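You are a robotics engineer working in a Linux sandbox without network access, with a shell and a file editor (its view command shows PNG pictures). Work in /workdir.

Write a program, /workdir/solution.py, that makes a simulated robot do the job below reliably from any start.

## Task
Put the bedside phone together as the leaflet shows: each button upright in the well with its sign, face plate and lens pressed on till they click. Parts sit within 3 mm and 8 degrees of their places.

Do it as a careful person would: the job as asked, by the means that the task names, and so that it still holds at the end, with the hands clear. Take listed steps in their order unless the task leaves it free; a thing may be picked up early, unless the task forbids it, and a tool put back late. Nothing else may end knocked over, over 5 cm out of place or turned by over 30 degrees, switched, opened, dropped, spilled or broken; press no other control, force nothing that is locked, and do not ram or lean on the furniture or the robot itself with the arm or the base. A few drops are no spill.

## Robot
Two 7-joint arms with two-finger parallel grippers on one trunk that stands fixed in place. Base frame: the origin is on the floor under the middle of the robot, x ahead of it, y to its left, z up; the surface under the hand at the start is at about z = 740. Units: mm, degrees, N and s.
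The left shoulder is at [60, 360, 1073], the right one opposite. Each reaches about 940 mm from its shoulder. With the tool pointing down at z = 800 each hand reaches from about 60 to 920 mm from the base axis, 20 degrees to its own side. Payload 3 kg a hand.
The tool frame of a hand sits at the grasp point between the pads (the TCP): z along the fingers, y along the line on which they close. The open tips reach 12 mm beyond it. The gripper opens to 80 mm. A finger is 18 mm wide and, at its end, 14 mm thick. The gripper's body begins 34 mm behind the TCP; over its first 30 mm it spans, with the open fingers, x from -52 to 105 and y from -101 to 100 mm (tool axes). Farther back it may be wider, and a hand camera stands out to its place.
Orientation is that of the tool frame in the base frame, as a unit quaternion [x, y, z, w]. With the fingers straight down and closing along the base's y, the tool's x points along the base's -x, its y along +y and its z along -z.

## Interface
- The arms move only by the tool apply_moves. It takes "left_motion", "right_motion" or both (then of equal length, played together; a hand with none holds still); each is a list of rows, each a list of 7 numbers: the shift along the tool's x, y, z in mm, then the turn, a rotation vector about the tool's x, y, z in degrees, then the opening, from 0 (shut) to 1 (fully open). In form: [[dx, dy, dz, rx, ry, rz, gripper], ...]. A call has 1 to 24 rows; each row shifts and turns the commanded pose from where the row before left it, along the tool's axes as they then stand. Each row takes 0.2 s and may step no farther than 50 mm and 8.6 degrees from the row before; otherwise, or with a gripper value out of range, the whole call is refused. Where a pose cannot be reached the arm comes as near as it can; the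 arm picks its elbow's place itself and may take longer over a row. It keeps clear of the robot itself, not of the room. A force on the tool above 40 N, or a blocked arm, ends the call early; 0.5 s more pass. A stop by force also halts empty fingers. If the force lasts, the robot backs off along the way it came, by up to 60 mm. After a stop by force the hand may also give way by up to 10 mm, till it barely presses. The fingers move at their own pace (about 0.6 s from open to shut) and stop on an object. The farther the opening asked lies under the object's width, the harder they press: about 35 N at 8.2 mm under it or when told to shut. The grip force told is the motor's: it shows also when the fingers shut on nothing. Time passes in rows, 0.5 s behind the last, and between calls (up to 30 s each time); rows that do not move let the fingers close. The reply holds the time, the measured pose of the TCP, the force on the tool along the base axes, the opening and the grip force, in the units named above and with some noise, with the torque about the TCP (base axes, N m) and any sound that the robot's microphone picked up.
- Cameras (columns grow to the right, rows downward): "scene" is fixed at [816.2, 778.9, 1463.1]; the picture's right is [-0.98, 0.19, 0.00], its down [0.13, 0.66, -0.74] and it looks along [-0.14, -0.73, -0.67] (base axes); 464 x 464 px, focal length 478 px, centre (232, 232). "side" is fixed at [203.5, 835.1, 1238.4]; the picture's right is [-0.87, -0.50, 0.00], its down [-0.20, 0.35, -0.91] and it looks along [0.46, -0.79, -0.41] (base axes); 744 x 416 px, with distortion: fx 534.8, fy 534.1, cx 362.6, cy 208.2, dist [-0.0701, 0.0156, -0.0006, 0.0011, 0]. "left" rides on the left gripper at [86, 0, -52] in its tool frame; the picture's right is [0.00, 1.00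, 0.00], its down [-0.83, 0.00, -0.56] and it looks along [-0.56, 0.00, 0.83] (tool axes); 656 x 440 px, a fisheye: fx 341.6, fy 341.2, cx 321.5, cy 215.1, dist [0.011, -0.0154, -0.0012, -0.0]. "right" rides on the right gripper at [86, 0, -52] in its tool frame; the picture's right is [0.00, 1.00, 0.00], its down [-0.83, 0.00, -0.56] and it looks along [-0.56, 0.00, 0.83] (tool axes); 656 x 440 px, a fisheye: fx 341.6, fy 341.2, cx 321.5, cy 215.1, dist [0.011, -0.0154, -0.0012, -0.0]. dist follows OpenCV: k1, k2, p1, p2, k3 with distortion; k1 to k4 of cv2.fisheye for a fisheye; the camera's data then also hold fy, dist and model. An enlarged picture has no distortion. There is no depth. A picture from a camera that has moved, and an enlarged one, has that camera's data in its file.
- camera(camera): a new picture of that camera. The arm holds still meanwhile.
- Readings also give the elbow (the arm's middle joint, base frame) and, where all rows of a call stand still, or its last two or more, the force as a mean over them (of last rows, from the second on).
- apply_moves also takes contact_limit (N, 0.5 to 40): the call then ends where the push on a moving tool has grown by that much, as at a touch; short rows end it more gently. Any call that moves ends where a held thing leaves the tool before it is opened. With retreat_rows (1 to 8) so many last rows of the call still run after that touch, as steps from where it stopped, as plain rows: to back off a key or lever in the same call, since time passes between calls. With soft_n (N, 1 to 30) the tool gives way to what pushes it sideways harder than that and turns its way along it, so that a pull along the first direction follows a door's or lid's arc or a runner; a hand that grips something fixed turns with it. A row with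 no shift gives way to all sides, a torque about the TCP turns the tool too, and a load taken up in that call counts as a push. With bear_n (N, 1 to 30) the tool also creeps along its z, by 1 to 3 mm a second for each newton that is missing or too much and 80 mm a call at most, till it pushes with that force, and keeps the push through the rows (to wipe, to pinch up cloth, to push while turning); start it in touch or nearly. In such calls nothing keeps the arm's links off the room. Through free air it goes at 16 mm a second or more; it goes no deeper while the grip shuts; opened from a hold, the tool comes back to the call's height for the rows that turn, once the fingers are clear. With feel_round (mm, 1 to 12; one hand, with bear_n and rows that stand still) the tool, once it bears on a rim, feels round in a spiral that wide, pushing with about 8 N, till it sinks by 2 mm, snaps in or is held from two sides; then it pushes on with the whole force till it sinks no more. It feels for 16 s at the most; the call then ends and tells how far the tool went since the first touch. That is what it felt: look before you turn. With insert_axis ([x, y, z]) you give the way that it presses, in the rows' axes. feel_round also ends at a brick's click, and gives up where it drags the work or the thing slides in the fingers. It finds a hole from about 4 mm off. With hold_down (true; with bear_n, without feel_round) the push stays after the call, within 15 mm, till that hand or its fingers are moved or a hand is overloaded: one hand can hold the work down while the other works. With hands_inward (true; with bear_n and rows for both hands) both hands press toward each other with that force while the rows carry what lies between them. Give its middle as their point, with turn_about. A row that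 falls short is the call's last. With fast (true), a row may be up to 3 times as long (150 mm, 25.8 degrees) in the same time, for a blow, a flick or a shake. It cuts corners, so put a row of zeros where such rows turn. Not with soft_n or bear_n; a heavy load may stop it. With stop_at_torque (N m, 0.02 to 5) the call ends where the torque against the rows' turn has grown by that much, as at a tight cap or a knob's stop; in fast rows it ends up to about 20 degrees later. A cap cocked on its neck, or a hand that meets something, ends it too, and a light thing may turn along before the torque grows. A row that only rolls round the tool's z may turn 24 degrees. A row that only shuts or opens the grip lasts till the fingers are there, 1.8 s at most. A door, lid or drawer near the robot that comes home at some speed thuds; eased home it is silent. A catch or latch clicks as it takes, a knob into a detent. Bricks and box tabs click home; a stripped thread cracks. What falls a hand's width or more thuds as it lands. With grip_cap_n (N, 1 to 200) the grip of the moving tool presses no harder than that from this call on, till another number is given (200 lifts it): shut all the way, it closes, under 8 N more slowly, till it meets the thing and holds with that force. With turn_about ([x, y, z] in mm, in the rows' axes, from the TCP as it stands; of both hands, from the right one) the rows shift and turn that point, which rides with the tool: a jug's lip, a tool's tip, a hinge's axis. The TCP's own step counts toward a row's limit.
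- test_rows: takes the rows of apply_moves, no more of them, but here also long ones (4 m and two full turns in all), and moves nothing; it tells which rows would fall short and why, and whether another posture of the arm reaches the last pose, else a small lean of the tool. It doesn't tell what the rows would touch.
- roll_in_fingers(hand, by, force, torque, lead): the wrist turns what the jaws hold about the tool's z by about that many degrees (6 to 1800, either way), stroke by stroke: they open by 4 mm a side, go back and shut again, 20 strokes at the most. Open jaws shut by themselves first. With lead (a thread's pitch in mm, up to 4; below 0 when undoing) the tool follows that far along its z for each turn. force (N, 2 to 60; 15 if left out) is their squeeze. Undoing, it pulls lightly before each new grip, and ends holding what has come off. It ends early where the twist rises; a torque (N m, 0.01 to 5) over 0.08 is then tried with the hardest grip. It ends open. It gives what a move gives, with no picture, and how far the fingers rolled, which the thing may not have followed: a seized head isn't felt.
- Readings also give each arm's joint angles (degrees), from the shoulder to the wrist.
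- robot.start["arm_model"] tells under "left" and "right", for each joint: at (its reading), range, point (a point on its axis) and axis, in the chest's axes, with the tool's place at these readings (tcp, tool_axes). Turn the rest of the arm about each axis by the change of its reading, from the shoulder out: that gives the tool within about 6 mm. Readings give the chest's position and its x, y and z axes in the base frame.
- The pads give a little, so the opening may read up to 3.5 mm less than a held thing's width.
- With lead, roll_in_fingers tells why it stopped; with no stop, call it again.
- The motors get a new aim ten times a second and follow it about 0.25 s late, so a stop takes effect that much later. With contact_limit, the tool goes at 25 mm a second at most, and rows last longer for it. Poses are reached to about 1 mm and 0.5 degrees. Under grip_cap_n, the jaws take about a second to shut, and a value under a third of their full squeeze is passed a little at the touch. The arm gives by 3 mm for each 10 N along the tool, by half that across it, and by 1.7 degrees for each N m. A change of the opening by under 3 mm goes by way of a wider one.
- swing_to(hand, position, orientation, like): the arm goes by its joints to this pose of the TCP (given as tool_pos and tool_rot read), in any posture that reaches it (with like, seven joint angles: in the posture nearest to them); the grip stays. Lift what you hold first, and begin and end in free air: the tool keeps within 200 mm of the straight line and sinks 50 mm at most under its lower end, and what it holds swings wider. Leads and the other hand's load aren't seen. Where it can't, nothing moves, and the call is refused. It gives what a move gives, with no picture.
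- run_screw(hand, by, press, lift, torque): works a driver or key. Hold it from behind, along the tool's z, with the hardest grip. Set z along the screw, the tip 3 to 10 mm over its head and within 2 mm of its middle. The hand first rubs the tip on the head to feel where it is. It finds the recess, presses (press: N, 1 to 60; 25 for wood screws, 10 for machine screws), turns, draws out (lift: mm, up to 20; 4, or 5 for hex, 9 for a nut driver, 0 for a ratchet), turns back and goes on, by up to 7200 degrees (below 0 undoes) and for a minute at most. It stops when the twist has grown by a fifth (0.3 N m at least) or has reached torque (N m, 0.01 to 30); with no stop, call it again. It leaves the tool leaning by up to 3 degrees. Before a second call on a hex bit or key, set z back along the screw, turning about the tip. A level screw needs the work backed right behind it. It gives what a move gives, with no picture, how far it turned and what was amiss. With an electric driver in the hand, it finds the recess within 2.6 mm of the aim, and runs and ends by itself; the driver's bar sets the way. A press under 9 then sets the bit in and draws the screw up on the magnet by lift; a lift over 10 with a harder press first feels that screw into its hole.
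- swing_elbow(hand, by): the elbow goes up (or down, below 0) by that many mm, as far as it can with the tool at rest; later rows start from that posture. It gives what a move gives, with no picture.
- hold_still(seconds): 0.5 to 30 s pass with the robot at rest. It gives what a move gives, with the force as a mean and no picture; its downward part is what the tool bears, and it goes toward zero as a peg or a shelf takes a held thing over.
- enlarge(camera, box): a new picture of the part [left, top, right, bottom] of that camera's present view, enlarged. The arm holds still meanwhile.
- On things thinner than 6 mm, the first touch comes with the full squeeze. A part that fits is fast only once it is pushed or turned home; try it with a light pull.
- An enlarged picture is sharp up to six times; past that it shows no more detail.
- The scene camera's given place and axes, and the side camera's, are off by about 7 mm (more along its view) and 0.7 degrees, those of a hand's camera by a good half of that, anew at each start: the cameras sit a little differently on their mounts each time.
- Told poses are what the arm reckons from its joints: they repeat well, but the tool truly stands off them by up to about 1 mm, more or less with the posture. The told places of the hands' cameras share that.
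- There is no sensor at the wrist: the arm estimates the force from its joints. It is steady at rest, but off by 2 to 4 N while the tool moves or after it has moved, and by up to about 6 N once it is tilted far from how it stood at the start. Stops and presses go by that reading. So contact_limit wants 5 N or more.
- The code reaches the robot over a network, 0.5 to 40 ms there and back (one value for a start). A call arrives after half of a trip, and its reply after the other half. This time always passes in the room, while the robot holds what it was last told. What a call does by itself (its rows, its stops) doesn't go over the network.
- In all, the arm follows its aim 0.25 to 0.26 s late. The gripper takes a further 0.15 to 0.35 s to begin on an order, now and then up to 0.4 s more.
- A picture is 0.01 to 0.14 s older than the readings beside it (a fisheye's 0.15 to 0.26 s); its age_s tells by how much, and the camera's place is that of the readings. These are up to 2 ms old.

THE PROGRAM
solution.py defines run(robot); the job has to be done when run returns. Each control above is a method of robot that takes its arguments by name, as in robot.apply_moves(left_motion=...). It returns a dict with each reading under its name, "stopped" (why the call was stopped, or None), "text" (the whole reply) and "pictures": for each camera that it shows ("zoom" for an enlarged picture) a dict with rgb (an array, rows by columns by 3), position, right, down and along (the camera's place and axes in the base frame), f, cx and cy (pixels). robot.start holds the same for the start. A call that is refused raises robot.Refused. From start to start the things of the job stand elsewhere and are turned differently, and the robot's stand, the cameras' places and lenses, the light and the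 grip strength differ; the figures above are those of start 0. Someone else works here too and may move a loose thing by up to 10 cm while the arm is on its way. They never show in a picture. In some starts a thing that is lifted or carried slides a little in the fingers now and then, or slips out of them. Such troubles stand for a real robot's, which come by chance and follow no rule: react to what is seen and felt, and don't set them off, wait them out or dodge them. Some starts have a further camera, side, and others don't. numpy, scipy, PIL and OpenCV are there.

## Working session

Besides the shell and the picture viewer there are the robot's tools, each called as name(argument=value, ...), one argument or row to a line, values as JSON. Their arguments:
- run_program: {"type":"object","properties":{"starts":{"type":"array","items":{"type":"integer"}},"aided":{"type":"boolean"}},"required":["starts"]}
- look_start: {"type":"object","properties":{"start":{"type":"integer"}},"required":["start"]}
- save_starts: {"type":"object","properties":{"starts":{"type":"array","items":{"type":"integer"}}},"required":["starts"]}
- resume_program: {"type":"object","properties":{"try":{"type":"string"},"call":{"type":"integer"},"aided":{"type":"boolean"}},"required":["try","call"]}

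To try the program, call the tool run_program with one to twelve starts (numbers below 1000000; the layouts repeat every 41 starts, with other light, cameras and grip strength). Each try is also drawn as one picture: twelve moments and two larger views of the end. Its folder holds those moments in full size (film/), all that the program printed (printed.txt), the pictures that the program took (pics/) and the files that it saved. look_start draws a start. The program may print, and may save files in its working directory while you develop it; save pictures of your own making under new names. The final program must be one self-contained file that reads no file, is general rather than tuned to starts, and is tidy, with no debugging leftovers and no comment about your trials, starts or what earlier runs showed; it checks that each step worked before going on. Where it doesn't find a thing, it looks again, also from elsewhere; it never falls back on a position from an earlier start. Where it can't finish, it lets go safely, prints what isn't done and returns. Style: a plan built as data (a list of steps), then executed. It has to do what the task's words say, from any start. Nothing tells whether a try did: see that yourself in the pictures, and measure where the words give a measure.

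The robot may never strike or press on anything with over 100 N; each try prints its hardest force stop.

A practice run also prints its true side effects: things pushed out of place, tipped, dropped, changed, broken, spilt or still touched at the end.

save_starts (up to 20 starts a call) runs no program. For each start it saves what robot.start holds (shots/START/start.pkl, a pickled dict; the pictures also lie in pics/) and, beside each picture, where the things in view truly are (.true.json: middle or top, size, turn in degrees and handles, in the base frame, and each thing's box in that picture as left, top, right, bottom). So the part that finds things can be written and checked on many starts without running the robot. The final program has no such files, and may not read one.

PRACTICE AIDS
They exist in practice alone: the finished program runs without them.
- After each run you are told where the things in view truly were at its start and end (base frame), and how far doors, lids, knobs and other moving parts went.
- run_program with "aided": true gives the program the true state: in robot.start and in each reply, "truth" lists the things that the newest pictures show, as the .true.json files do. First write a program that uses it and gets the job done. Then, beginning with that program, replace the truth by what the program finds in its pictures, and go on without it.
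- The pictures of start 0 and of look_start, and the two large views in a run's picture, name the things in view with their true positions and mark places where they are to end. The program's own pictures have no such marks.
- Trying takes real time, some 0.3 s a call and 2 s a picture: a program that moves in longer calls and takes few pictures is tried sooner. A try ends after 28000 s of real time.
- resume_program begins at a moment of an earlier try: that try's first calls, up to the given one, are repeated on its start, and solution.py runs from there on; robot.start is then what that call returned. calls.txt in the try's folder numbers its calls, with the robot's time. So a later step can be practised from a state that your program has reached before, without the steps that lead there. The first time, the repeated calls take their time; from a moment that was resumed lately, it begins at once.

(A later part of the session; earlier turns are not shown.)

```bash
cd /workdir && cat src/30_views.py src/35_finding.py src/37_spotting.py src/40_arm.py
```

```text
# ---------------------------------------------------------------- pictures

class View:
    """A hand camera's picture, with the pose of the camera corrected for its mount."""

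    def __init__(self, picture, mount=np.zeros(7)):
        self.rgb = np.asarray(picture["rgb"], np.float32)
        self.told_focal = np.array([picture["f"], picture.get("fy", picture["f"])], float)
        self.centre = np.array([picture["cx"], picture["cy"]], float)
        self.fisheye = picture["dist"] if picture.get("model") == "fisheye" else None
        axes = np.column_stack([picture["right"], picture["down"], picture["along"]])
        self.told = frame(picture["position"])
        self.told[:3, :3] = Rotation.from_matrix(axes).as_matrix()
        self.tones = cv2.GaussianBlur(16 * np.sqrt(self.rgb + 8), (0, 0), 1.0)
        self.set_mount(mount)

    def set_mount(self, mount):
        """mount: the camera's shift and turn off its told pose, and the error of its focal length in per cent."""
        self.pose = self.told @ nudge(mount)
        self.focal = self.told_focal * (1 + mount[6] / 100)
        self.eye = self.pose[:3, 3]

    def project(self, points):
        local = (np.asarray(points, float) - self.eye) @ self.pose[:3, :3]
        if self.fisheye is None:
            return local[..., :2] / np.maximum(local[..., 2:], 1e-3) * self.focal + self.centre
        radius = norm(local[..., :2], axis=-1, keepdims=True) + 1e-9
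        angle = np.minimum(np.arctan2(radius, local[..., 2:]), 1.5)
        bent = angle * np.polyval([*self.fisheye[::-1], 1], angle ** 2)
        return local[..., :2] / radius * bent * self.focal + self.centre

    def shows(self, points, border=4):
        pixels = self.project(points)
        return ((pixels > border) & (pixels < np.array(self.rgb.shape[1::-1]) - 1 - border)).all(-1)

    def slide(self, points, z):
        """The points moved along their lines of sight to a height."""
        return self.eye + (points - self.eye) * (z - self.eye[2]) / (points[..., 2:] - self.eye[2])

    def colours(self, points):
        return sample(self.rgb, self.project(points))


def sample(image, pixels):
    """The image at a table of pixel positions."""
    pixels = np.asarray(pixels, np.float32)
    table = pixels.reshape(len(pixels), -1, 2)
    values = cv2.remap(image, table, None, cv2.INTER_LINEAR, borderMode=cv2.BORDER_REPLICATE)
    return values.reshape(pixels.shape[:-1] + image.shape[2:])


def grid(length, width, pitch, z=0.0):
    """Points of a level rectangle, laid out as seen from above with x upward."""
    xs, ys = (pitch * ((round(side / pitch) - 1) / 2 - np.arange(round(side / pitch))) for side in (length, width))
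    return np.stack(np.broadcast_arrays(xs[:, None], ys[None, :], z), -1)


class EdgeScan:
    """How strongly a picture changes across each expected edge, within a reach (mm) to both sides."""

    def __init__(self, view, shape, pose, reach, screens=()):
        self.view = view
        self.points, tangents = shape.outline(pose, view, screens)
        self.count = len(self.points)
        if not self.count:
            return
        world = carry(pose, self.points)
        self.pixels = view.project(world)
        along = view.project(world + tangents @ pose[:3, :3].T) - self.pixels
        self.across = unit(along[:, ::-1] * (1, -1))
        self.scale = np.median(view.focal[0] / norm(world - view.eye, axis=1))
        pitch = max(0.75, reach * self.scale / 30)
        steps = int(np.ceil(reach * self.scale / pitch)) + 3
        offsets = np.arange(-steps, steps + 1) * pitch
        lines = self.pixels[:, None] + offsets[None, :, None] * self.across[:, None]
        tones = np.mean([sample(view.tones, lines + side * shape.spacing * along[:, None])
                         for side in np.linspace(-0.45, 0.45, 7)], axis=0)
        slope = norm(ndimage.gaussian_filter1d(tones, 1.0, axis=1, order=1), axis=2)
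        grain = max(np.percentile(slope, 30), 0.1)
        before, here, after = slope[:, :-2], slope[:, 1:-1], slope[:, 2:]
        crest = (here >= before) & (here > after)
        fine = np.where(crest, (before - after) / (2 * (before - 2 * here + after) - 1e-9), 0)
        self.offsets = (offsets[1:-1] + fine * pitch) / self.scale
        self.strength = crest * here ** 2 / (here ** 2 + min(4 * grain, 4.0) ** 2)
        self.strength *= (here / (ndimage.maximum_filter1d(here, 9, axis=1) + 1e-9)) ** 2

    def shift(self, pose):
        """How far (mm) a pose puts each point across its edge."""
        return ((self.view.project(carry(pose, self.points)) - self.pixels) * self.across).sum(1) / self.scale

    def match(self, pose, blur):
        """For each point: the offset of the picture's edge near it, and the trust in that."""
        blur = max(blur, 0.7 / self.scale)
        weights = self.strength * np.exp(-0.5 * ((self.offsets - self.shift(pose)[:, None]) / blur) ** 2)
        favour = weights ** 2 + 1e-12
        return (favour * self.offsets).sum(1) / favour.sum(1), weights.max(1)


class Found(NamedTuple):
    pose: np.ndarray
    share: float


FLAT = (50, 50, 0, 0, 0, 50)
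INDEPENDENT_EDGES = 14


def fit(view, shape, pose, freedom=FLAT, reach=2.0, screens=(), expected=None, pivot=None, others=()):
    """Moves a shape onto its edges in a view and any others. Returns the pose and the share of edges that were met.

    freedom: how far it may plausibly be from the expected pose, along (mm) and about (degrees) the axes of
    the pivot. That is a frame on the shape, level and in its middle unless one is given.
    """
    freedom = np.array(freedom, float)
    free = np.flatnonzero(freedom)
    pivot = inv(pose) @ frame(carry(pose, shape.middle), heading(pose)) if pivot is None else pivot
    home, back = inv((pose if expected is None else expected) @ pivot), inv(pivot)
    probes = [pivot @ nudge(0.01 * np.eye(6)[axis]) @ back for axis in free]
    for span, blurs in ((2 * reach, np.geomspace(reach / 2, 0.25, 9)), (1.0, (0.25, 0.2, 0.15, 0.12))):
        scans = [EdgeScan(each, shape, pose, span, screens) for each in (view, *others)]
        if min(scan.count for scan in scans) < 10:
            return Found(pose, 0.0)
        for blur in blurs:
            stiffness = np.diag(freedom[free] ** -2)
            pull = -stiffness @ step_of(home @ pose @ pivot)[free]
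            for scan in scans:
                now = scan.shift(pose)
                target, trust = scan.match(pose, blur)
                slopes = np.column_stack([(scan.shift(pose @ probe) - now) / 0.01 for probe in probes])
                weighted = slopes.T * trust / (trust.sum() + 1) * INDEPENDENT_EDGES / (0.2 + blur / 2) ** 2
                stiffness += weighted @ slopes
                pull += weighted @ (target - now)
            step = np.zeros(6)
            step[free] = np.linalg.solve(stiffness, pull)
            pose = pose @ pivot @ nudge(step) @ back
    return Found(pose, np.mean([scan.match(pose, 0.25)[1].mean() for scan in scans]))


def best(fits):
    return max(fits, key=lambda found: found.share, default=Found(None, 0.0))


# ---------------------------------------------------------------- finding things

def edge_maps(view, scale, pitch):
    """For eight directions: how clearly an edge runs across it near each pixel of a reduced picture."""
    zoom = min(1.0, 2.0 / (scale * pitch))
    tones = cv2.resize(view.tones, None, fx=zoom, fy=zoom, interpolation=cv2.INTER_AREA)
    du, dv = (cv2.Sobel(tones, cv2.CV_32F, *order, scale=1 / 8) for order in ((1, 0), (0, 1)))
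    slopes = np.array([norm(du * np.cos(a) + dv * np.sin(a), axis=2) for a in np.arange(8) * np.pi / 8])
    slopes = np.clip(slopes - 1.5 * np.roll(slopes, 4, axis=0), 0, None)
    return ndimage.maximum_filter(slopes / (slopes + 2.5), (1, 2, 2)), zoom


def search(view, shape, poses, radius, pitch=1.0, keep=3, screens=(), freedom=FLAT):
    """Tries the poses at level shifts within a radius, and returns fits of the likeliest."""
    scale = view.focal[0] / norm(carry(poses[0], shape.middle) - view.eye)
    maps, zoom = edge_maps(view, scale, pitch)
    shifts = grid(2 * radius + pitch, 2 * radius + pitch, pitch).reshape(-1, 3)
    trials = []
    for pose in poses:
        points, tangents = shape.outline(pose, view, screens)
        if len(points) < 20:
            continue
        skip = 1 + len(points) // 250
        world, tangents = carry(pose, points[::skip]), tangents[::skip] @ pose[:3, :3].T
        along = view.project(world + tangents) - view.project(world)
        bins = np.round(np.arctan2(along[:, 0], -along[:, 1]) * 8 / np.pi).astype(int) % 8
        pixels = (view.project(world + shifts[:, None]) * zoom).astype(int).clip(0, np.array(maps.shape[:0:-1]) - 1)
        scores = maps[bins, pixels[..., 1], pixels[..., 0]].mean(1)
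        trials.append((scores.max(), shifted(pose, *shifts[scores.argmax()])))
    trials.sort(key=lambda trial: -trial[0])
    return [fit(view, shape, pose, freedom, 1.5 * pitch, screens) for _, pose in trials[:keep]]


def blobs(mask, points, least, most):
    """The points of each patch of a mask whose area (mm2) lies between two bounds."""
    labels, count = ndimage.label(mask)
    areas = np.bincount(labels.ravel(), minlength=count + 1) * norm(points[0, 0] - points[0, 1]) ** 2
    return [points[labels == label] for label in range(1, count + 1) if least <= areas[label] <= most]


def box_of(points):
    """The pose (x along the longer side), length and width of the rectangle round level points."""
    middle, (length, width), angle = cv2.minAreaRect(points[:, :2].astype(np.float32))
    return frame((*middle, points[0, 2]), angle + 90 * (width > length)), max(length, width), min(length, width)


def spot_base(view, table):
    """Rough poses of dark squares of the base's size, the likeliest first."""
    points = grid(900, 1300, 4, table + DECK) + (750, 0, 0)
    red = np.log(view.colours(points)[..., 0] + 5)
    seen = view.shows(points)
    found = []
    for darker in (0.5, 0.8):
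        dark = ndimage.binary_closing(seen & (red < np.percentile(red[seen], 70) - darker), iterations=2)
        for patch in blobs(ndimage.binary_opening(dark, np.ones((25, 25))), points, 25000, 70000):
            pose, length, width = box_of(patch)
            found.append((abs(length - 220) + abs(width - 210), frame((*pose[:2, 3], table), wrap(heading(pose), 90))))
    return [pose for _, pose in sorted(found, key=lambda item: item[0])]


LOOSE = (10, 10, 10, 2, 2, 5)


def find_base(view, rough, radius):
    """The fit of the bare base near a rough pose, in a view that may be off in height too."""
    starts = [found.pose for rise in range(-12, 13, 6) for found in
              search(view, BASE, [rough @ frame((0, 0, rise), turn) for turn in range(-4, 5, 2)], radius, 2.5, 1)]
    return best(fit(view, BASE, fit(view, BASE, start, LOOSE, 4.0).pose, LOOSE, 1.5) for start in starts)


def calibrate(sightings, landmarks=()):
    """The camera's mount and the base's pose that agree best with what the camera saw.

    sightings: (view, fitted pose of the base); landmarks: (view, shape, fitted pose, known pose).
    """
    seen = [(view, BASE, pose, None) for view, pose in sightings] + list(landmarks)
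    scans = [EdgeScan(view, shape, pose, 1.0) for view, shape, pose, _ in seen]
    matches = [(*scan.match(pose, 0.25), known) for scan, (_, _, pose, known) in zip(scans, seen)]
    level = frame(sightings[0][1][:3, 3], heading(sightings[0][1]))
    spread = np.array([5, 5, 5, 0.5, 0.5, 0.5, 1, 30, 30, 30, 0.1, 0.1, 5])

    def errors(unknown):
        misses = []
        for scan, (target, trust, known) in zip(scans, matches):
            scan.view.set_mount(unknown[:7])
            misses.append((scan.shift(level @ nudge(unknown[7:]) if known is None else known) - target) * trust)
        return np.concatenate(misses + [10 * unknown / spread])

    solved = least_squares(errors, np.zeros(13), method="lm").x
    return solved[:7], level @ frame(solved[7:10], solved[12])


WOOD = np.array([200.0, 163.0, 112.0])
HUES = {"red": 2, "orange": 27, "yellow": 45, "green": 130, "blue": 218}


def paints_of(colours):
    """The name of the paint of each colour in a table."""
    hue, saturation, _ = cv2.split(cv2.cvtColor(colours.astype(np.float32), cv2.COLOR_RGB2HSV))
    nearest = np.abs(wrap(hue[..., None] - list(HUES.values()))).argmin(-1)
    return np.where(saturation > 0.36, np.array(list(HUES))[nearest], "grey")


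def peaks(values, least, window):
    """The cells of a map's peaks, the highest first."""
    cells = np.argwhere((values > least) & (values == ndimage.maximum_filter(values, window)))
    return sorted(map(tuple, cells), key=lambda cell: -values[cell])


def smooth_over(values, known, spread):
    """The known cells of a map, blurred and spread over the others."""
    weights = np.where(known, 1, 1e-4).astype(np.float32)
    values = np.where(known[..., None], values, np.median(values[known], axis=0)) * weights[..., None]
    return cv2.GaussianBlur(values, (0, 0), spread) / cv2.GaussianBlur(weights, (0, 0), spread)[..., None]


class TableMap:
    """A view laid out as a map: where the table is bare, and which paint covers it elsewhere."""

    PITCH, HEIGHT = 1.5, 12.0

    def __init__(self, view, middle, radius, screens):
        self.points = grid(2 * radius, 2 * radius, self.PITCH, self.HEIGHT) + middle
        self.eye, self.ground = view.eye, view.slide(self.points, middle[2])
        self.seen = view.shows(self.points)
        for shape, pose, margin in screens:
            self.seen &= ~shape.hides(pose, self.ground.reshape(-1, 3), self.eye, margin).reshape(self.seen.shape)
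        colours = cv2.GaussianBlur(view.colours(self.points), (0, 0), 0.8)
        logs, warmth = np.log(colours + 8), (colours[..., 0] - colours[..., 2]) * self.seen
        change = logs - np.median(logs[warmth >= np.percentile(warmth, 85)], axis=0)
        self.shade, green, blue = np.moveaxis(change, 2, 0)
        tinted = self.seen & (self.shade - green < 0.12)
        wood = tinted & (np.abs(self.shade - blue) < 0.22)
        for spread in (30, 15):
            change = logs - smooth_over(logs, wood & tinted, spread)
            red, green, blue = np.moveaxis(change, 2, 0)
            pale = blue - red > 0.15
            warm = ndimage.binary_closing((red - green > 0.3) | (red - blue + red.clip(None, 0.15) > 0.35))
            wood = ~ndimage.binary_dilation(pale | warm, iterations=2)
        covered = pale | warm | ~self.seen
        self.bare = self.seen & wood
        self.table = ndimage.binary_fill_holes(self.bare & (self.shade > -0.9))
        self.things = self.seen & covered & ~ndimage.grey_opening(covered, 47, mode="constant", cval=1)
        self.paints = paints_of(np.exp(change) * WOOD)
        self.paints[pale & ~warm] = "grey"
        self.pale = self.seen & pale

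    def marks(self, layer, points):
        """Which points lie on cells that are set in one of the map's layers."""
        cells = np.round((self.points[0, 0] - points)[:, :2] / self.PITCH).astype(int)
        return np.pad(layer, (0, 1))[tuple(cells.clip(-1, len(layer)).T)]

    def strangers(self, bodies):
        """Points on the things that are none of the bodies."""
        cells = ndimage.binary_opening(self.things & self.pale, iterations=3)[::3, ::3]
        points, ground = self.points[::3, ::3][cells], self.ground[::3, ::3][cells]
        return points[~np.any([shape.hides(pose, ground, self.eye, 8) for shape, pose in bodies], axis=0)]

    def spots(self):
        """(point, radius, length of its patch) for each place where a small part may lie."""
        patches, _ = ndimage.label(ndimage.binary_opening(self.things, iterations=2))
        found = []
        for paint in np.unique(self.paints[self.things]):
            depth = ndimage.distance_transform_edt((patches > 0) & (self.paints == paint)) * self.PITCH
            depth = ndimage.gaussian_filter(depth, 1.5) * (patches > 0)
            while depth.max() > 3:
                cell = np.unravel_index(depth.argmax(), depth.shape)
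                box, length, _ = box_of(self.points[patches == patches[cell]])
                found.append((box[:3, 3] if length < 48 else self.points[cell], depth.max(), length))
                depth[(norm(self.points - self.points[cell], axis=2) < 21) | (patches == patches[cell]) & (length < 48)] = 0
        return found

    def slabs(self, shape, dark):
        """Rough poses of pale or dark rectangles of a large part's size that stand out from what is round them."""
        feature = (self.shade / -1.5).clip(0, 1) * (self.seen & ~self.bare) if dark else self.things & self.pale
        feature = cv2.blur(feature.astype(np.float32), (3, 3))[::3, ::3]
        patch, yaws = grid(238.5, 238.5, 3 * self.PITCH), range(0, 180, 6)
        scores = []
        for yaw in yaws:
            beyond = (np.abs(carry(frame(yaw=-yaw), patch)) - shape.size / 2)[..., :2].max(-1)
            inside, margin = beyond < -3, (beyond > 0) & (beyond < 12)
            scores.append(cv2.filter2D(feature, -1, inside / inside.sum() - margin / margin.sum(),
                                       borderType=cv2.BORDER_CONSTANT))
        return [frame(self.points[::3, ::3][cell], yaws[np.argmax(scores, axis=0)[cell]])
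                for cell in peaks(np.max(scores, axis=0), 0.25, 25)[:2]]


def spots_on_base(view, base, paint, bodies):
    """Points over the base that show a paint or, for grey, something small and pale that is none of the bodies."""
    deck = carry(base, grid(*BASE.size[:2] - 4, 1.5, DECK))
    colours = view.colours(deck)
    light = colours.max(-1) / np.percentile(view.rgb.max(-1), 90)
    if paint == "grey":
        for shape, pose in bodies:
            light[shape.hides(pose, deck.reshape(-1, 3), view.eye, 1.0).reshape(light.shape)] = 0
        light = ndimage.white_tophat(light, 29)
    density = ndimage.gaussian_filter(ndimage.grey_opening(light * (paints_of(colours) == paint), 4), 5)
    return [view.slide(deck[cell], base[2, 3] + DECK + 12) for cell in peaks(density, 0.1, 15)[:2]]


# ---------------------------------------------------------------- the arms
# A hand's pose is its tool frame turned over: z points up the fingers, x away from the camera.

TURN_OVER = np.diag([-1.0, 1.0, -1.0, 1.0])
UPPER_ARM, FOREARM, FOREARM_BEND = 326.6, 392.8, 12.1
EASY_SPAN = 705.0
WRIST_OFFSET, HAND_LENGTH = 88.0, 207.0
ROLL_MIDDLE, ROLL_RANGE = 45.0, 164.0
FULL_OPENING = 80.0
TIP = 12.2
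MAX_ROWS = 24
HAND_BODY = Shape([Solid(ring(46, 202, 0, 34), ring(62, 206, 0, 125)), block(26, 70, 0, 58, 102, x=41),
                   Solid(ring(8, 30, 0, 44, -96), ring(40, 30, 0, 60, -92), ring(40, 30, 0, 85, -92)),
                   block(110, 110, 0, 110, 300)], spacing=8.0)
PADS = Shape([Solid(*(ring(width, thick, 0, z, 0, side * (FULL_OPENING + thick) / 2)
                      for width, thick, z in ((11.2, 9, -TIP), (17.5, 9, -9.1), (17.5, 8.6, 5.8))))
              for side in (-1, 1)], spacing=0.25)


@functools.lru_cache(maxsize=None)
def fingers(opening):
    solids = []
    for side in (-1, 1):
        y = side * (opening / 2 + 7)
        solids.append(block(18, 14, 0, -TIP, 7, y=y))
        solids.append(Solid(ring(18, 9, 0, 7, 0, y + 5 * side), ring(22, 14, 0, 34, 0, y + 16 * side)))
    return Shape(solids, spacing=3.0)


HAND_POINTS = np.vstack([HAND_BODY.points[::3], fingers(80).corners])


class Arm:
    """One arm with its gripper and hand camera."""

    def __init__(self, robot, name):
        self.robot, self.name, self.reply = robot, name, robot.start
        self.side = 1 if name == "left" else -1
        self.shoulder = np.add(robot.start["chest position"], robot.start["arm_model"][name]["point"][0])
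        self.aim, self.grip = self.pose, FULL_OPENING
        self.mount = np.zeros(7)
        self.finder = View(robot.start["pictures"][name])
        self.camera = inv(self.pose) @ self.finder.told
        self.base, self.parked = None, False
        self.clicked = False
        self.trail = []

    @property
    def pose(self):
        tool = frame(self.reply[self.name + "_tool_pos"])
        tool[:3, :3] = Rotation.from_quat(self.reply[self.name + "_tool_rot"]).as_matrix()
        return tool @ TURN_OVER

    @property
    def opening(self):
        return self.reply[self.name + "_opening"]

    @property
    def screen(self):
        return fingers(round(self.opening)), self.pose, 1.0

    @property
    def twisted(self):
        """Whether the shoulder has turned over, which leaves its joints little room."""
        return np.abs(self.reply[self.name + "_joint angles"])[[0, 2]].max() > 95

    def untwist(self):
        """Swings the arm back into its usual posture, high over the table's edge. Returns whether that worked."""
        home = frame((540, self.side * 400, 1020))
        self.move((shifted(self.aim, x=-40, z=max(0, 950 - self.aim[2, 3])), 30), (home, 44))
        with contextlib.suppress(Setback):
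            self.reply = self.ask("swing_to", hand=self.name, position=home[:3, 3].tolist(), orientation=[0, 1, 0, 0],
                                  like=[0, 0, 0, 130, 0, 55, 0])
            self.aim = self.pose
        LOG("untwist", self.twisted)
        return not self.twisted

    def stretch(self, pose):
        """The shoulder as seen from the wrist: in the hand's axes, how far across them, and how far in all."""
        back = (self.shoulder - pose[:3, 3]) @ pose[:3, :3] - HAND_LENGTH * UP
        out = norm(back[:2]) - WRIST_OFFSET
        return back, out, np.hypot(out, back[2])

    def strain(self, pose):
        """0 for a comfortable pose, more near the arm's limits, infinite beyond them."""
        back, out, span = self.stretch(pose)
        if not 250 < span < UPPER_ARM + FOREARM:
            return np.inf
        corner = np.arccos((FOREARM ** 2 + span ** 2 - UPPER_ARM ** 2) / (2 * FOREARM * span))
        bend = np.degrees(np.arctan2(out, back[2]) - corner) - FOREARM_BEND
        roll = wrap(np.degrees(np.arctan2(-back[1], -back[0])) - self.side * ROLL_MIDDLE)
        sway = np.degrees(np.arcsin(abs(unit(np.cross(pose[:3, 3] - self.shoulder, pose[:3, 2]))[2])))
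        room = np.array([(UPPER_ARM + FOREARM - 2 - span) / 30, (bend - 5) / 20,
                         (ROLL_RANGE - 10 - sway / 2 - abs(roll)) / 15, (50 - sway) / 40])
        return np.inf if room.min() < 0 else (np.clip(1 - room, 0, 1) ** 2).sum()

    def angles(self, pose):
        """Yaw, pitch and roll of a pose, the yaw unwound to where the wrist can turn."""
        angles = Rotation.from_matrix(pose[:3, :3]).as_euler("ZYX", degrees=True)
        away = pose[:3, 3] - self.shoulder
        middle = np.degrees(np.arctan2(away[1], away[0])) - self.side * ROLL_MIDDLE
        return np.r_[middle + wrap(angles[0] - middle), angles[1:]]

    def way(self, start, end, stride, turn=8.0):
        """Poses from start to end, a stride (mm) and a turn (degrees) apart, drawn in where the arm is too short."""
        first, last = (np.r_[pose[:3, 3], self.angles(pose)] for pose in (start, end))
        count = int(np.ceil(max(1, norm((last - first)[:3]) / stride, norm((last - first)[3:]) / turn)))
        poses = [frame(stop[:3], *stop[3:]) for stop in np.linspace(first, last, count + 1)[1:]]
        longest = max(EASY_SPAN, self.stretch(start)[2], self.stretch(end)[2]) + 0.5
        for pose in poses:
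            while (excess := self.stretch(pose)[2] - longest) > 0.01:
                pose[:3, 3] += excess * unit((self.shoulder - pose[:3, 3]) * (1, 1, 0))
        if max(norm((b - a)[:3, 3]) for a, b in zip([start] + poses, poses)) > 1.1 * stride:
            return self.way(start, end, stride, turn * 0.7)
        return poses

    def ask(self, control, **arguments):
        """Uses one of the robot's controls and listens for a click."""
        try:
            reply = getattr(self.robot, control)(**arguments)
        except self.robot.Refused as refusal:
            raise Setback(str(refusal)) from refusal
        self.clicked |= any(sound in str(reply.get("heard")) for sound in ("snap", "click"))
        return reply

    def move(self, *legs, rest=2, **options):
        """Goes through legs, each a pose and a stride per row. Returns why it stopped early, or None."""
        poses = [self.aim]
        for pose, stride in legs:
            poses += [] if np.allclose(pose, poses[-1]) else self.way(poses[-1], pose, stride)
        poses += [poses[-1]] * rest
        for first in range(0, len(poses) - 1, MAX_ROWS):
            piece = poses[first:first + MAX_ROWS + 1]
            rows = [[*step_of(TURN_OVER @ inv(a) @ b @ TURN_OVER).round(4).tolist(), self.grip / FULL_OPENING]
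                    for a, b in zip(piece, piece[1:])]
            self.reply = self.ask("apply_moves", **{self.name + "_motion": rows}, **options)
            self.aim = piece[-1]
            if self.reply["stopped"]:
                break
        self.trail = poses[:np.argmin([norm(step_of(inv(pose) @ self.pose)) for pose in poses])] + [self.pose]
        miss = step_of(inv(self.aim) @ self.pose)
        lost = self.reply["stopped"] or norm(miss[:3]) > 4
        self.aim = self.aim @ nudge(miss if lost else miss / 2)
        return self.reply["stopped"]

        self.grip = min(opening, FULL_OPENING)
        self.move(rest=3)

    def picture(self):
        return View(self.ask("camera", camera=self.name)["pictures"][self.name], self.mount)

    def close_up(self, points):
        """An enlarged picture that takes in the points as far as the camera sees them."""
        self.finder.told = self.pose @ self.camera
        self.finder.set_mount(self.mount)
        size = np.array(self.finder.rgb.shape[1::-1])
        pixels = np.clip(self.finder.project(points), 0, size)
        half = np.maximum(np.ptp(pixels, axis=0) / 2, 40)
        middle = np.clip((pixels.min(0) + pixels.max(0)) / 2, half, size - half)
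        box = np.r_[middle - half, middle + half].round().astype(int).tolist()
        return View(self.ask("enlarge", camera=self.name, box=box)["pictures"]["zoom"], self.mount)

    def viewpoint(self, target, distance, slant=10.0, yaw=0.0):
        """A pose that looks at the target at a slant from upright, or from as near to there as the arm reaches."""
        forward = carry(frame(yaw=yaw), (1, 0, 0))
        eye = target + distance * (np.cos(np.radians(slant)) * UP - np.sin(np.radians(slant)) * forward)
        outward = unit((target - self.shoulder) * (1, 1, 0))
        for shift in sorted(range(-400, 200, 20), key=abs):
            sight = target - eye - shift * outward
            pitch = np.clip(25 - np.degrees(np.arctan2(sight @ forward, -sight[2])), -25, 35)
            pose = frame(eye + shift * outward, yaw, pitch) @ frame(-self.camera[:3, 3])
            if self.strain(pose) < 0.5:
                return pose
        return None


def around(point, radius):
    """Points that span a ball."""
    return point + radius * np.vstack([np.eye(3), -np.eye(3), unit(ring(2, 2, 0, 0))])
```

```bash
cd /workdir && cat src/38_reading.py src/50_bench.py
```

```text
SIGNS = "123456789*0#"
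SIGN_PITCH = 0.6
SIGN_ART = """
.................. .................. .................. .................. .................. ..................
.................. ......+####....... ......+####....... .........###...... .....#######...... .......####+......
.................. .....+######...... .....+######...... ........+###...... .....###++++...... ......######......
.......++++....... .....##+..##+..... .....##+..##+..... .......+####...... .....##........... .....+##..+#......
......+###+....... .....++...##+..... ..........##+..... .......##+##...... .....##........... .....##+..........
.....#####+....... .........+##+..... .........+##...... ......+#+.##...... .....######+...... .....##++#+.......
.....#+.##+....... .........###...... .......+###....... .....+#+..##...... .....#######+..... .....#######......
........##+....... .......+###....... ........++##...... .....##...##...... .....++...###..... .....##+..###.....
........##+....... ......+##+........ ..........+#+..... ....+##+++##+..... ..........+##..... .....##...+##.....
........##+....... .....+##+......... .....++...+##..... ....+########+.... .....++...+##..... .....##+..+##.....
........##+....... .....###.......... .....##+..+#+..... .........+##...... ....+##+.+##+..... .....+##..##+.....
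........##+....... ....+########..... .....+######...... ..........##...... .....#######...... ......######......
........##+....... ....+#######+..... .......++++....... ..........#+...... ......+###+....... .......+##+.......
........##+....... .................. .................. .................. .................. ..................
.....+++###++..... .......++....+.... .................. .....+............ ....+............. ..................
....+########+.... ...+#..#+#+.#+++.. ...+++.++...#+.... ....#+++++.++++... ....++++.#.++..... ..#..#+#+.+.#+++..
.....+++++++++.... ...+++.#+#.++..... ...+..++++..#..... ...++.+++#+#+++... .....++##..++..... ..#++#+##.+++..#..
.................. ..+##+.#.++++..... ...+..+++...#++... ...++.+#+#.++++... .....++#++.++..... ..++++++.##++..#..
.................. ..+..++#+++.++#... ...+++.++++.+..... ....++++++.++++... ...#++++.#++#++... ..++++.+.+#.++++..
.................. .................. .................. .................. .................. ..................
.................. .................. .................. .................. .................. ..................
.....#######+..... ......+####+...... ......+###+....... .................. ......+####....... ..................
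.....########..... .....+##+###...... .....+######...... .................. ......######...... ..................
..........##+..... .....##+..##+..... .....##+..##+..... .........+........ .....##+..##+..... .......++...#.....
.........+##...... .....##+..##+..... .....##...##+..... ........+#........ .....##...+#+..... .......#+..+#.....
.........##....... .....+##++##...... .....##...###..... ........+#........ .....##...+##..... .......#...##.....
........##+....... ......+####+...... .....##+.+###..... ....+...+#...++... .....##...+##..... ......+#+..#+.....
........##........ .....+##++##+..... .....+#######..... ...+##..+#..##+... .....##...+##..... ....+#########....
.......##+........ .....##...+##..... .......++.+#+..... .....##+##+##+.... .....##...+##..... .....+##+++#+.....
.......##+........ .....##...+##..... ..........##+..... ......+####+...... .....##+..##+..... ......#+..+#......
......+##......... .....##+..###..... .....##+.+##...... .......####+...... .....+##.+##...... ......#...#+......
......+##......... .....+######...... .....+#####+...... .....+######+..... ......#####+...... ....+##+++##+.....
......+##......... .......+#++....... ......+###+....... ...+##+.+#.+##+... .......+##+....... ....#########+....
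.................. .................. .................. ...++...+#...++... .................. .....#+..+#.......
.................. ...+++............ .................. ........+#........ .................. .....#+..+#.......
..#+++++++++++++.. ...+#+++.++++.+... +.#++++++.++++++#+ ........+#........ +#+#.#++++#+++#+#. .....#...#+.......
..#+++..+#+#.+++.. ....+.++.++.+.+... #+#++..#+..##..++. ........++........ #..++#++++#+++#.++ .....+...+........
..+..+++++.+.+++.. ....+.++.++.+++... +#+##.+#+..++..+.. .................. ++.++#++.++..+#+#. ..................
.......#.......... ....+..+++..+#.... +#.++.+.++.++.+#++ .................. .+++.+...+#++++.+. ..................
.................. .................. .................. .................. .................. ..................
"""
SIGN_INK = np.array([[".+#".index(dot) for dot in word] for word in SIGN_ART.split()],
                    np.float32).reshape(2, 20, 6, 18).swapaxes(1, 2).reshape(12, 20, 18)


def read_sign(view, pose):
    """The sign on a key, or None if it isn't clear, and the key's pose turned so that the sign is upright."""
    face = view.colours(carry(pose, grid(13.2, 12.0, SIGN_PITCH / 3, KEY.handle[2]))).mean(-1)
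    face = cv2.GaussianBlur(-face, (0, 0), 0.8)
    scores = []
    for sign, ink in zip(SIGNS, SIGN_INK):
        ink = cv2.resize(ink, None, fx=3, fy=3)
        scores.append(max((cv2.matchTemplate(face, np.rot90(ink, turn // 90), cv2.TM_CCOEFF_NORMED).max(), sign, turn)
                          for turn in (0, 180)))
    (second, *_), (first, sign, turn) = sorted(scores)[-2:]
    clear = first > 0.7 and 1 - first < 0.75 * (1 - second)
    return (sign, pose @ frame(yaw=turn)) if clear else (None, pose)


def paint_shares(view, shape, pose):
    """For each paint, how much of a part it covers."""
    points = np.stack([shape.middle + scale * (shape.points[::3] - shape.middle) for scale in (0.5, 0.7, 0.85)])
    colours = view.colours(carry(pose, points))
    paints = np.where(colours.max(-1) > 0.4 * np.median(view.rgb[::8, ::8].max(-1)), paints_of(colours), "grey")
    return {paint: np.mean(paints == paint) for paint in HUES}


def name_of(view, kind, pose):
    """Which part a fitted shape is, or None if that isn't clear, and its pose."""
    shares = paint_shares(view, kind.shape, pose)
    if kind is KEY:
        paint = max(("red", "green", "blue"), key=shares.get)
        return (paint, pose) if shares[paint] > 0.3 else read_sign(view, pose)
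    if kind in (CAP, PEG) and shares["orange"] + shares["yellow"] < 0.25:
        return None, pose
    return {CAP: "lens", PEG: "plunger", DISC: "sounder", SHEET: "face plate", RECEIVER: "handset"}[kind], pose


def small_part_at(view, point, table, screens):
    """The kind of small part that best fits what stands on the table at a point, and that fit."""
    fits = {}
    for kind in (KEY, CAP, DISC, PEG):
        poses = [frame((*point[:2], table), yaw) for yaw in np.arange(0, kind.period, 7.5)]
        fits[kind] = best(search(view, kind.shape, poses, 12, screens=screens))
        if fits[KEY].share > 0.6:
            break
    return max(fits.items(), key=lambda item: item[1].share)


def large_part_at(view, shape, rough, screens):
    """The fits of a large part near a rough pose, one for each way round."""
    turns = range(-12, 13, 3)
    return [best(search(view, shape, [rough @ frame(yaw=end + turn) for turn in turns], 24, 2, 1, screens))
            for end in (0, 180)]


TUMBLED = (20, 20, 10, 30, 30, 30)


def tumbles(kind, point):
    """Poses of a part with its middle at a point, turned every way."""
    return [frame(point, yaw, tilt) @ frame(yaw=spin) @ frame(-kind.shape.middle)
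            for tilt in range(0, 181, 18) for spin in range(0, kind.period, 15)
            for yaw in np.linspace(0, 360, max(1, round(22 * np.sin(np.radians(tilt)))), endpoint=False)]


def lying_at(first, second, kind, point, table, screens):
    """The fit to two views of a part that lies on its side or its head on the table, about under a point."""
    poses = [frame(point, yaw, tilt) @ frame(yaw=spin) @ frame(-kind.shape.middle)
             for tilt, spin in ((kind.side, 0), (kind.side, 90), (180, 0)) for yaw in range(0, 360, 8)]
    poses = [shifted(pose, z=table - bottom(kind.shape, pose)) for pose in poses]
    return best(fit(first, kind.shape, pose, FLAT, 2.0, screens, others=[second])
                for pose, _ in search(first, kind.shape, poses, 15, 1.0, 20, screens))


def landings(part, table):
    """Poses in which a large part may have come down under its trail: on the base, or leaning on something."""
    return [frame((*pose[:2, 3], table + DECK), heading(pose) + turn, pitch, roll)
            for pose in part.trail for turn in range(-12, 13, 4) for pitch in (-12, 0, 12) for roll in (-20, 0, 20)]


def locate(first, second, shape, poses, radius, screens):
    """Fits to two views of a shape that may lie anyhow, at about the height of the poses."""
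    def agreement(pose):
        scan = EdgeScan(second, shape, pose, 2.0, screens)
        return scan.count and scan.match(pose, 0.8)[1].mean()

    fits = []
    rough = search(first, shape, poses, radius, 2.0, 40, screens, TUMBLED)
    for pose, _ in sorted(rough, key=lambda found: -found.share)[:12]:
        ray = unit(carry(pose, shape.middle) - first.eye)
        pose = max((shifted(pose, *depth * ray) for depth in range(-24, 25, 2)), key=agreement)
        fits.append(fit(first, shape, pose, TUMBLED, 2.0, screens, others=[second]))
    return fits


def buried(shape, place):
    """Whether a shape would reach into the table or the body of the base."""
    points = carry(place, shape.points)
    room = np.maximum(BASE.distance(np.eye(4), points), -HOLLOWS.distance(np.eye(4), points))
    return min(room.min(), points[:, 2].min()) < -3.5


# ---------------------------------------------------------------- the bench
# A place is a part's pose in the frame of the phone's base. Each arm keeps its own pose of the base,
# as its camera sees it. An angle of view is a distance, a slant from upright and a yaw.

TABLE_GUESS = 740.0
TILES = ((-130, 0), (-130, 320), (90, 320), (-130, -320), (90, -320))
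ANGLES = ((420, 10, 0), (380, 28, -35), (400, 20, 50))
CLOSE_ANGLES = ((260, 28, -35), (260, 25, 40), (260, 25, -110), (260, 5, 0))
CALIBRATION_ANGLES = ((300, 20, 0), (260, 25, -100), (260, 0, -175), (210, 45, -20))
IN_SEAT = (1, 1, 1, 1, 1, 2)
JITTER = grid(4.5, 4.5, 1.5).reshape(-1, 3)


def is_seat(place):
    return place[2, 3] > 15 and lean(place) < 0.01


class Bench:
    """What is known of the table and the things on it, and the ways to move over it and look at it."""

    def __init__(self, robot):
        self.arms = [Arm(robot, name) for name in ("left", "right")]
        self.parts = kit()
        self.base = self.leaflet = None
        self.maps = []
        self.unnamed = []
        self.strangers = np.empty((0, 3))

    @property
    def phone(self):
        return assembly(*(part for part in self.parts.values() if part.seated))

    def stands(self, pose):
        """Whether a pose is upright on the table."""
        return lean(pose) < 5 and abs(pose[2, 3] - self.base[2, 3]) < 5

    def loose(self, but=None):
        """(shape, pose) of all parts that are known to lie about."""
        return self.unnamed + [(part.shape, part.pose) for part in self.parts.values()
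                               if part is not but and part.pose is not None and not part.seated]

    def bodies(self, base, but=None):
        """(shape, pose) of the base, then of all parts whose places are known."""
        seated = [part for part in self.parts.values() if part.seated and part is not but]
        return [(BASE, base)] + [(part.shape, base @ frame(part.seat)) for part in seated] + self.loose(but)

    def screens(self, arm, but=None):
        """What may hide edges from an arm's camera."""
        return [arm.screen] + [(shape, pose, -0.3 if shape is BASE else 1) for shape, pose in self.bodies(arm.base, but)]

    def clearance(self, shape, pose, base, but=None):
        """About how far a shape stays from the table and from all that stands on it."""
        points = carry(pose, shape.points)
        gaps = [points[:, 2].min() - base[2, 3], EASEL.distance(self.leaflet, points).min()]
        for other, place in self.bodies(base, but):
            if shape.distance(pose, carry(place, other.middle)) < norm(other.size) / 2 + 10:
                gaps += [other.distance(place, points).min(), shape.distance(pose, carry(place, other.corners)).min()]
        return min(gaps)

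    def on_table(self, points):
        return np.any([chart.marks(chart.table, points) for chart in self.maps], axis=0).all()

    # ---- moving

    def park(self, arm):
        if not arm.parked:
            self.travel(arm, frame((620, arm.side * 540, 1000)), alone=False)
            arm.parked = True

    def travel(self, arm, goal, load=None, alone=True):
        """Takes a hand up, over all things and round the leaflet to a goal. load: the points of what it holds."""
        if alone:
            self.park(self.arms[arm is self.arms[0]])
        arm.parked = False
        points = HAND_POINTS if load is None else np.vstack([HAND_POINTS, load])
        table = TABLE_GUESS if self.base is None else self.base[2, 3]
        floor = table + (75 if load is None else 54 + np.ptp(load) / 12)
        ends = [shifted(pose, z=max(0, floor - carry(pose, points)[:, 2].min())) for pose in (arm.aim, goal)]
        stops = ends
        for limit in (60, 0, -60, -120) if self.base is not None else ():
            path = [pose for a, b in zip(stops, stops[1:]) for pose in arm.way(a, b, 30)]
            gaps = [EASEL.distance(self.leaflet, carry(pose, points)).min() for pose in ends + path]
            if min(gaps) >= min(15, gaps[0] - 2, gaps[1] - 2):
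                break
            stops = [ends[0], *(shifted(end, x=min(0, self.base[0, 3] + limit - end[0, 3])) for end in ends), ends[1]]
        pace = 44 if load is None else 25
        trouble = arm.move((stops[0], pace / 2), *((stop, pace) for stop in stops[1:]), (goal, pace / 2))
        if load is None and arm.twisted and arm.untwist():
            self.travel(arm, goal, alone=alone)
        elif trouble or norm((arm.pose - goal)[:3, 3]) > 10:
            raise Setback(trouble or f"the {arm.name} hand didn't get where it was sent")

    def look_from(self, arms, target, distance, slant, yaw):
        """Takes the camera that is best placed to look at a target. Returns its arm."""
        for arm in sorted(arms, key=lambda arm: norm(target - arm.shoulder) + 150 * arm.parked):
            pose = arm.viewpoint(target, distance, slant, yaw * arm.side)
            if pose is not None and EASEL.distance(self.leaflet, carry(pose, HAND_POINTS)).min() > 15:
                arm.grip = FULL_OPENING
                self.travel(arm, pose)
                return arm
        return None

    # ---- getting to know the base and the cameras

    def find_base(self):
        for arm, place, pitch in ((self.arms[0], (520, 80, 1110), 5), (self.arms[1], (500, -80, 1150), 0),
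                                  (self.arms[0], (420, 200, 1200), 5)):
            self.travel(arm, frame(place, 0, pitch))
            for rough in spot_base(arm.picture(), TABLE_GUESS):
                base, share = find_base(arm.close_up(carry(rough, ring(280, 280, 0, DECK))), rough, 35)
                if share > 0.55:
                    self.base = frame(base[:3, 3], heading(base))
                    self.leaflet = self.base @ frame((BASE.size[0] / 2, 0, 0))
                    return
        raise Setback("the base wasn't found")

    def calibrate(self, name):
        """Finds how a hand's camera is mounted, from the base seen from several sides and from the hand's own pads."""
        arm, = (arm for arm in self.arms if arm.name == name)
        sightings, base = [], self.base
        for angle in CALIBRATION_ANGLES:
            if self.look_from([arm], carry(base, (0, 0, DECK)), *angle):
                view = arm.close_up(carry(base, ring(240, 240, 0, DECK)))
                seen, share = find_base(view, base, 12 if sightings else 25)
                if share > 0.5:
                    arm.mount, base = calibrate(sightings := sightings + [(view, seen)])
                    sightings = [(view, fit(view, BASE, base, LOOSE, 1.5).pose) for view, _ in sightings]
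        if len(sightings) < 2:
            raise Setback(f"the {name} camera doesn't see the base")
        self.travel(arm, base @ frame((-130, 0, 150)))
        view = arm.close_up(carry(arm.pose, 1.15 * PADS.corners))
        shifts = itertools.product((-2, 0, 2), (-2, 0, 2), range(-8, 9, 2))
        pads, share = best(fit(view, PADS, shifted(arm.pose, *shift), (5, 5, 5, 1, 0, 1), 3.0) for shift in shifts)
        arm.mount, arm.base = calibrate(sightings, [(view, PADS, pads, arm.pose)] if share > 0.3 else [])
        LOG("cal", len(sightings), share, arm.base[:3, 3])
        self.base = arm.base

    def find_leaflet(self):
        """Finds the leaflet behind the base. Till then the hands keep off all that lies behind the base."""
        for angle in ((470, 30, 0), (450, 20, -25), (430, 40, 20)):
            if arm := self.look_from(self.arms, carry(self.base, (150, 0, 20)), *angle):
                rough = arm.base @ frame((150, 0, 0))
                view = arm.close_up(carry(rough, ring(200, 680, 0, 40, 30)))
                found = best(search(view, LEAFLET, [rough @ frame(yaw=yaw) for yaw in range(-10, 11)], 140, 3,
                                    screens=[(BASE, arm.base, 1), (fingers(80), arm.pose, 5)]))
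                LOG("leaflet", found.share, step_of(inv(arm.base) @ found.pose)[[0, 1, 5]])
                if found.share > 0.5:
                    self.leaflet = found.pose
                    return

    def follow_base(self, arm, seen, place=np.eye(4)):
        """Takes over where an arm sees the base round a place, if that has moved."""
        before, now = arm.base @ place, seen @ place
        shift = frame((*now[:2, 3], 0), heading(now)) @ inv(frame((*before[:2, 3], 0), heading(before)))
        if norm((now - before)[:2, 3]) > 1.7 or abs(heading(shift)) > 1:
            LOG("follow", step_of(inv(arm.base) @ shift @ arm.base)[[0, 1, 5]])
            for holder in (self, *self.arms):
                holder.base = shift @ holder.base

    def check_base(self):
        """Looks whether the base has moved, and follows it."""
        for angle in (CALIBRATION_ANGLES[0], *ANGLES[1:]):
            if arm := self.look_from(self.arms, carry(self.base, (0, 0, DECK)), *angle):
                view = arm.close_up(carry(arm.base, ring(340, 340, 0, DECK)))
                for radius, pitch, turns in ((16, 2, range(-4, 5)), (120, 4, range(-30, 31, 2))):
                    poses = [arm.base @ frame(yaw=turn) for turn in turns]
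                    found = best(search(view, self.phone, poses, radius, pitch, 2, [arm.screen], (50, 50, 2, 0, 0, 9)))
                    LOG("rebase", found.share)
                    if found.share > 0.45:
                        self.follow_base(arm, found.pose)
                        return

    # ---- finding the parts

    def missing(self):
        return [part for part in self.parts.values() if part.pose is None]

    def forget_unnamed(self, point):
        self.unnamed = [(shape, pose) for shape, pose in self.unnamed if shape.distance(pose, point) > 5]

    def note_small(self, arm, point, screens):
        """Looks closely at a point on the table and enters the part that stands there. Returns whether one does."""
        view = arm.close_up(around(point, 40))
        kind, (pose, share) = small_part_at(view, point, arm.base[2, 3], screens)
        if share < 0.5:
            return False
        name, pose = name_of(view, kind, pose)
        LOG("note", name, share)
        self.forget_unnamed(carry(pose, kind.shape.middle))
        if name is None or self.parts[name].seated or share < 0.6:
            self.unnamed.append((kind.shape, pose))
            return False
        self.parts[name].pose = pose
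        return True

    def note_large(self, arm, view, part, rough, screens):
        """Enters a large part if it lies on the table near a rough pose and it is clear which way round."""
        rough = frame((*view.slide(rough[:3, 3], arm.base[2, 3] + part.shape.middle[2])[:2], arm.base[2, 3]), heading(rough))
        ends = large_part_at(view, part.shape, rough, screens)
        if best(ends).share > 0.33:
            close = arm.close_up(span_of(part.shape, best(ends).pose, 25))
            found, reverse = large_part_at(close, part.shape, best(ends).pose, screens)
            lead = found.share - reverse.share
            LOG("large", ends[0].share, ends[1].share, found.share, reverse.share)
            clear = lead > max(0.01, 0.08 - abs(ends[0].share - ends[1].share) / 2)
            if found.share > 0.42 and clear and close.shows(carry(found.pose, part.shape.corners)).all():
                part.pose = found.pose

    def scan(self, middle, angle, thorough):
        """Enters the parts that stand on the table round a point. Returns the spots that it couldn't tell."""
        arm = self.look_from(self.arms, middle, *angle)
        if arm is None:
            return []
        table = arm.base[2, 3]
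        view = arm.close_up(middle + ring(380, 400, 60, 0) * angle[0] / 420)
        screens = [(BASE, arm.base, 3), (fingers(80), arm.pose, 3), (EASEL, self.leaflet, 0)]
        chart = TableMap(view, np.r_[middle[:2], table], 250, screens)
        self.maps.append(chart)
        for part in self.missing():
            for rough in chart.slabs(part.shape, part.kind is RECEIVER) if part.kind.large else ():
                if part.pose is None:
                    self.note_large(arm, view, part, rough, screens)
        untold = []
        for point, radius, length in sorted(chart.spots(), key=lambda spot: spot[2]):
            known = any(part.shape.distance(part.pose, view.slide(point, carry(part.pose, part.shape.middle)[2])) < 8
                        for part in self.parts.values() if part.pose is not None)
            likely = radius > 4 and length < 48
            wanted = any(not part.kind.large for part in self.missing())
            if wanted and not known and (likely or thorough) and view.shows(around(point, 15)).all():
                if not self.note_small(arm, point, screens) and likely:
                    untold.append(point)
        return untold

    def survey(self):
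        """Looks over the whole table, from other sides too while parts are missing."""
        for turn, angle in enumerate(ANGLES):
            for _, pose in list(self.unnamed):
                if self.missing():
                    self.scan(pose[:3, 3], (260, *angle[1:]), False)
            for tile in TILES:
                if self.missing() or len(self.maps) < len(TILES):
                    self.scan(carry(self.base, (*tile, 0)), angle, turn == 2)

    def note_strangers(self):
        """Enters what else stands on the table, as tall as it may be, so that the hands keep off it."""
        points = np.vstack([self.strangers] + [chart.strangers(self.bodies(self.base)) for chart in self.maps])
        points = points[~np.any([chart.marks(chart.bare, points) for chart in self.maps], axis=0)]
        self.strangers = np.vstack([points + rise * UP for rise in (3, 23, 43)])

    def enter(self, arm, part, pose):
        """Enters where an arm sees a part, and whether that is in its seat."""
        misses = [step_of(inv(arm.base @ seat) @ pose) for seat in part.seats]
        part.pose, part.seated = pose, any(norm(miss[:3]) < 3.5 and norm(miss[3:]) < 5 for miss in misses)

    def check_place(self, arm, part, place):
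        """Looks whether a part rests at a place, and enters it there or as lost."""
        expected, screens = arm.base @ place, self.screens(arm, part)
        view, freedom = arm.close_up(span_of(part.shape, expected, 25)), IN_SEAT if is_seat(place) else FLAT
        pose, share = best(fit(view, part.shape, shifted(expected, *shift), freedom, 2.0, screens) for shift in JITTER)
        LOG("seat", part, arm, view, (pose, share), expected)
        part.lose(expected)
        if share > (0.42 if part.kind.large else 0.6):
            self.enter(arm, part, pose)

    def look_round(self, part, poses, radius):
        """Looks from two sides for a fallen part near some poses, and enters it if it is there."""
        region = np.vstack([span_of(part.shape, pose, radius + 10) for pose in poses[::1 + len(poses) // 40]])
        arms, views = self.arms, []
        for distance, *angle in CLOSE_ANGLES:
            if len(views) < 2 and (arm := self.look_from(arms, region.mean(0), distance + 80 * part.kind.large, *angle)):
                arms, views = [arm], views + [arm.close_up(region)]
        if len(views) < 2:
            return
        arm, screens = arms[0], self.screens(arms[0])[1:]
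        found = best(each for each in locate(*views, part.shape, poses, radius, screens)
                     if not buried(part.shape, inv(arm.base) @ each.pose))
        if not part.kind.large and BASE.distance(arm.base, region.mean(0) - 10 * UP) > 5:
            lying = lying_at(*views, part.kind, region.mean(0), arm.base[2, 3], screens)
            found = lying if lying.share > found.share - 0.1 else found
        LOG("fallen", part, views, arm, *found, poses)
        if found.share > 0.49 and (named := name_of(views[0], part.kind, found.pose))[0] in (part.name, None):
            self.enter(arm, part, named[1])

    def find_fallen(self, part, angle, spots):
        """Looks for a part that may lie anyhow: on the base, under the way it was carried, or at spots on the table."""
        if part.kind.large:
            self.look_round(part, landings(part, self.base[2, 3]), 20)
            return
        if BASE.distance(self.base, part.lost_at) < 150 and (
                arm := self.look_from(self.arms, carry(self.base, (0, 0, DECK)), 300, angle[1] - 8, angle[2])):
            view = arm.close_up(carry(arm.base, ring(240, 240, 0, DECK)))
            lamp = LENS, arm.base @ frame(self.parts["lens"].seat)
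            spots = spots + spots_on_base(view, arm.base, part.paint, [lamp, *self.bodies(arm.base)[1:]])
        for point in sorted(spots, key=lambda spot: norm(spot - part.lost_at))[:4]:
            if part.pose is None:
                self.forget_unnamed(point)
                self.look_round(part, tumbles(part.kind, point), 12)

    def find(self, part):
        """Looks for a part in its seat, then round where it was lost, then everywhere."""
        seat = carry(self.base, part.seat)
        for angle in ANGLES if part.trail else ():
            if part.pose is None and norm(part.trail[-1][:2, 3] - seat[:2]) < 30:
                if arm := self.look_from(self.arms, seat, 260, *angle[1:]):
                    self.check_place(arm, part, frame(part.seat))
            if part.pose is None:
                spots = self.scan(np.r_[part.lost_at[:2], self.base[2, 3]], angle, angle is not ANGLES[0])
                if part.pose is None:
                    self.find_fallen(part, angle, spots)
        if part.pose is None:
            self.survey()
        if part.pose is None:
            raise Setback("it wasn't found")
```

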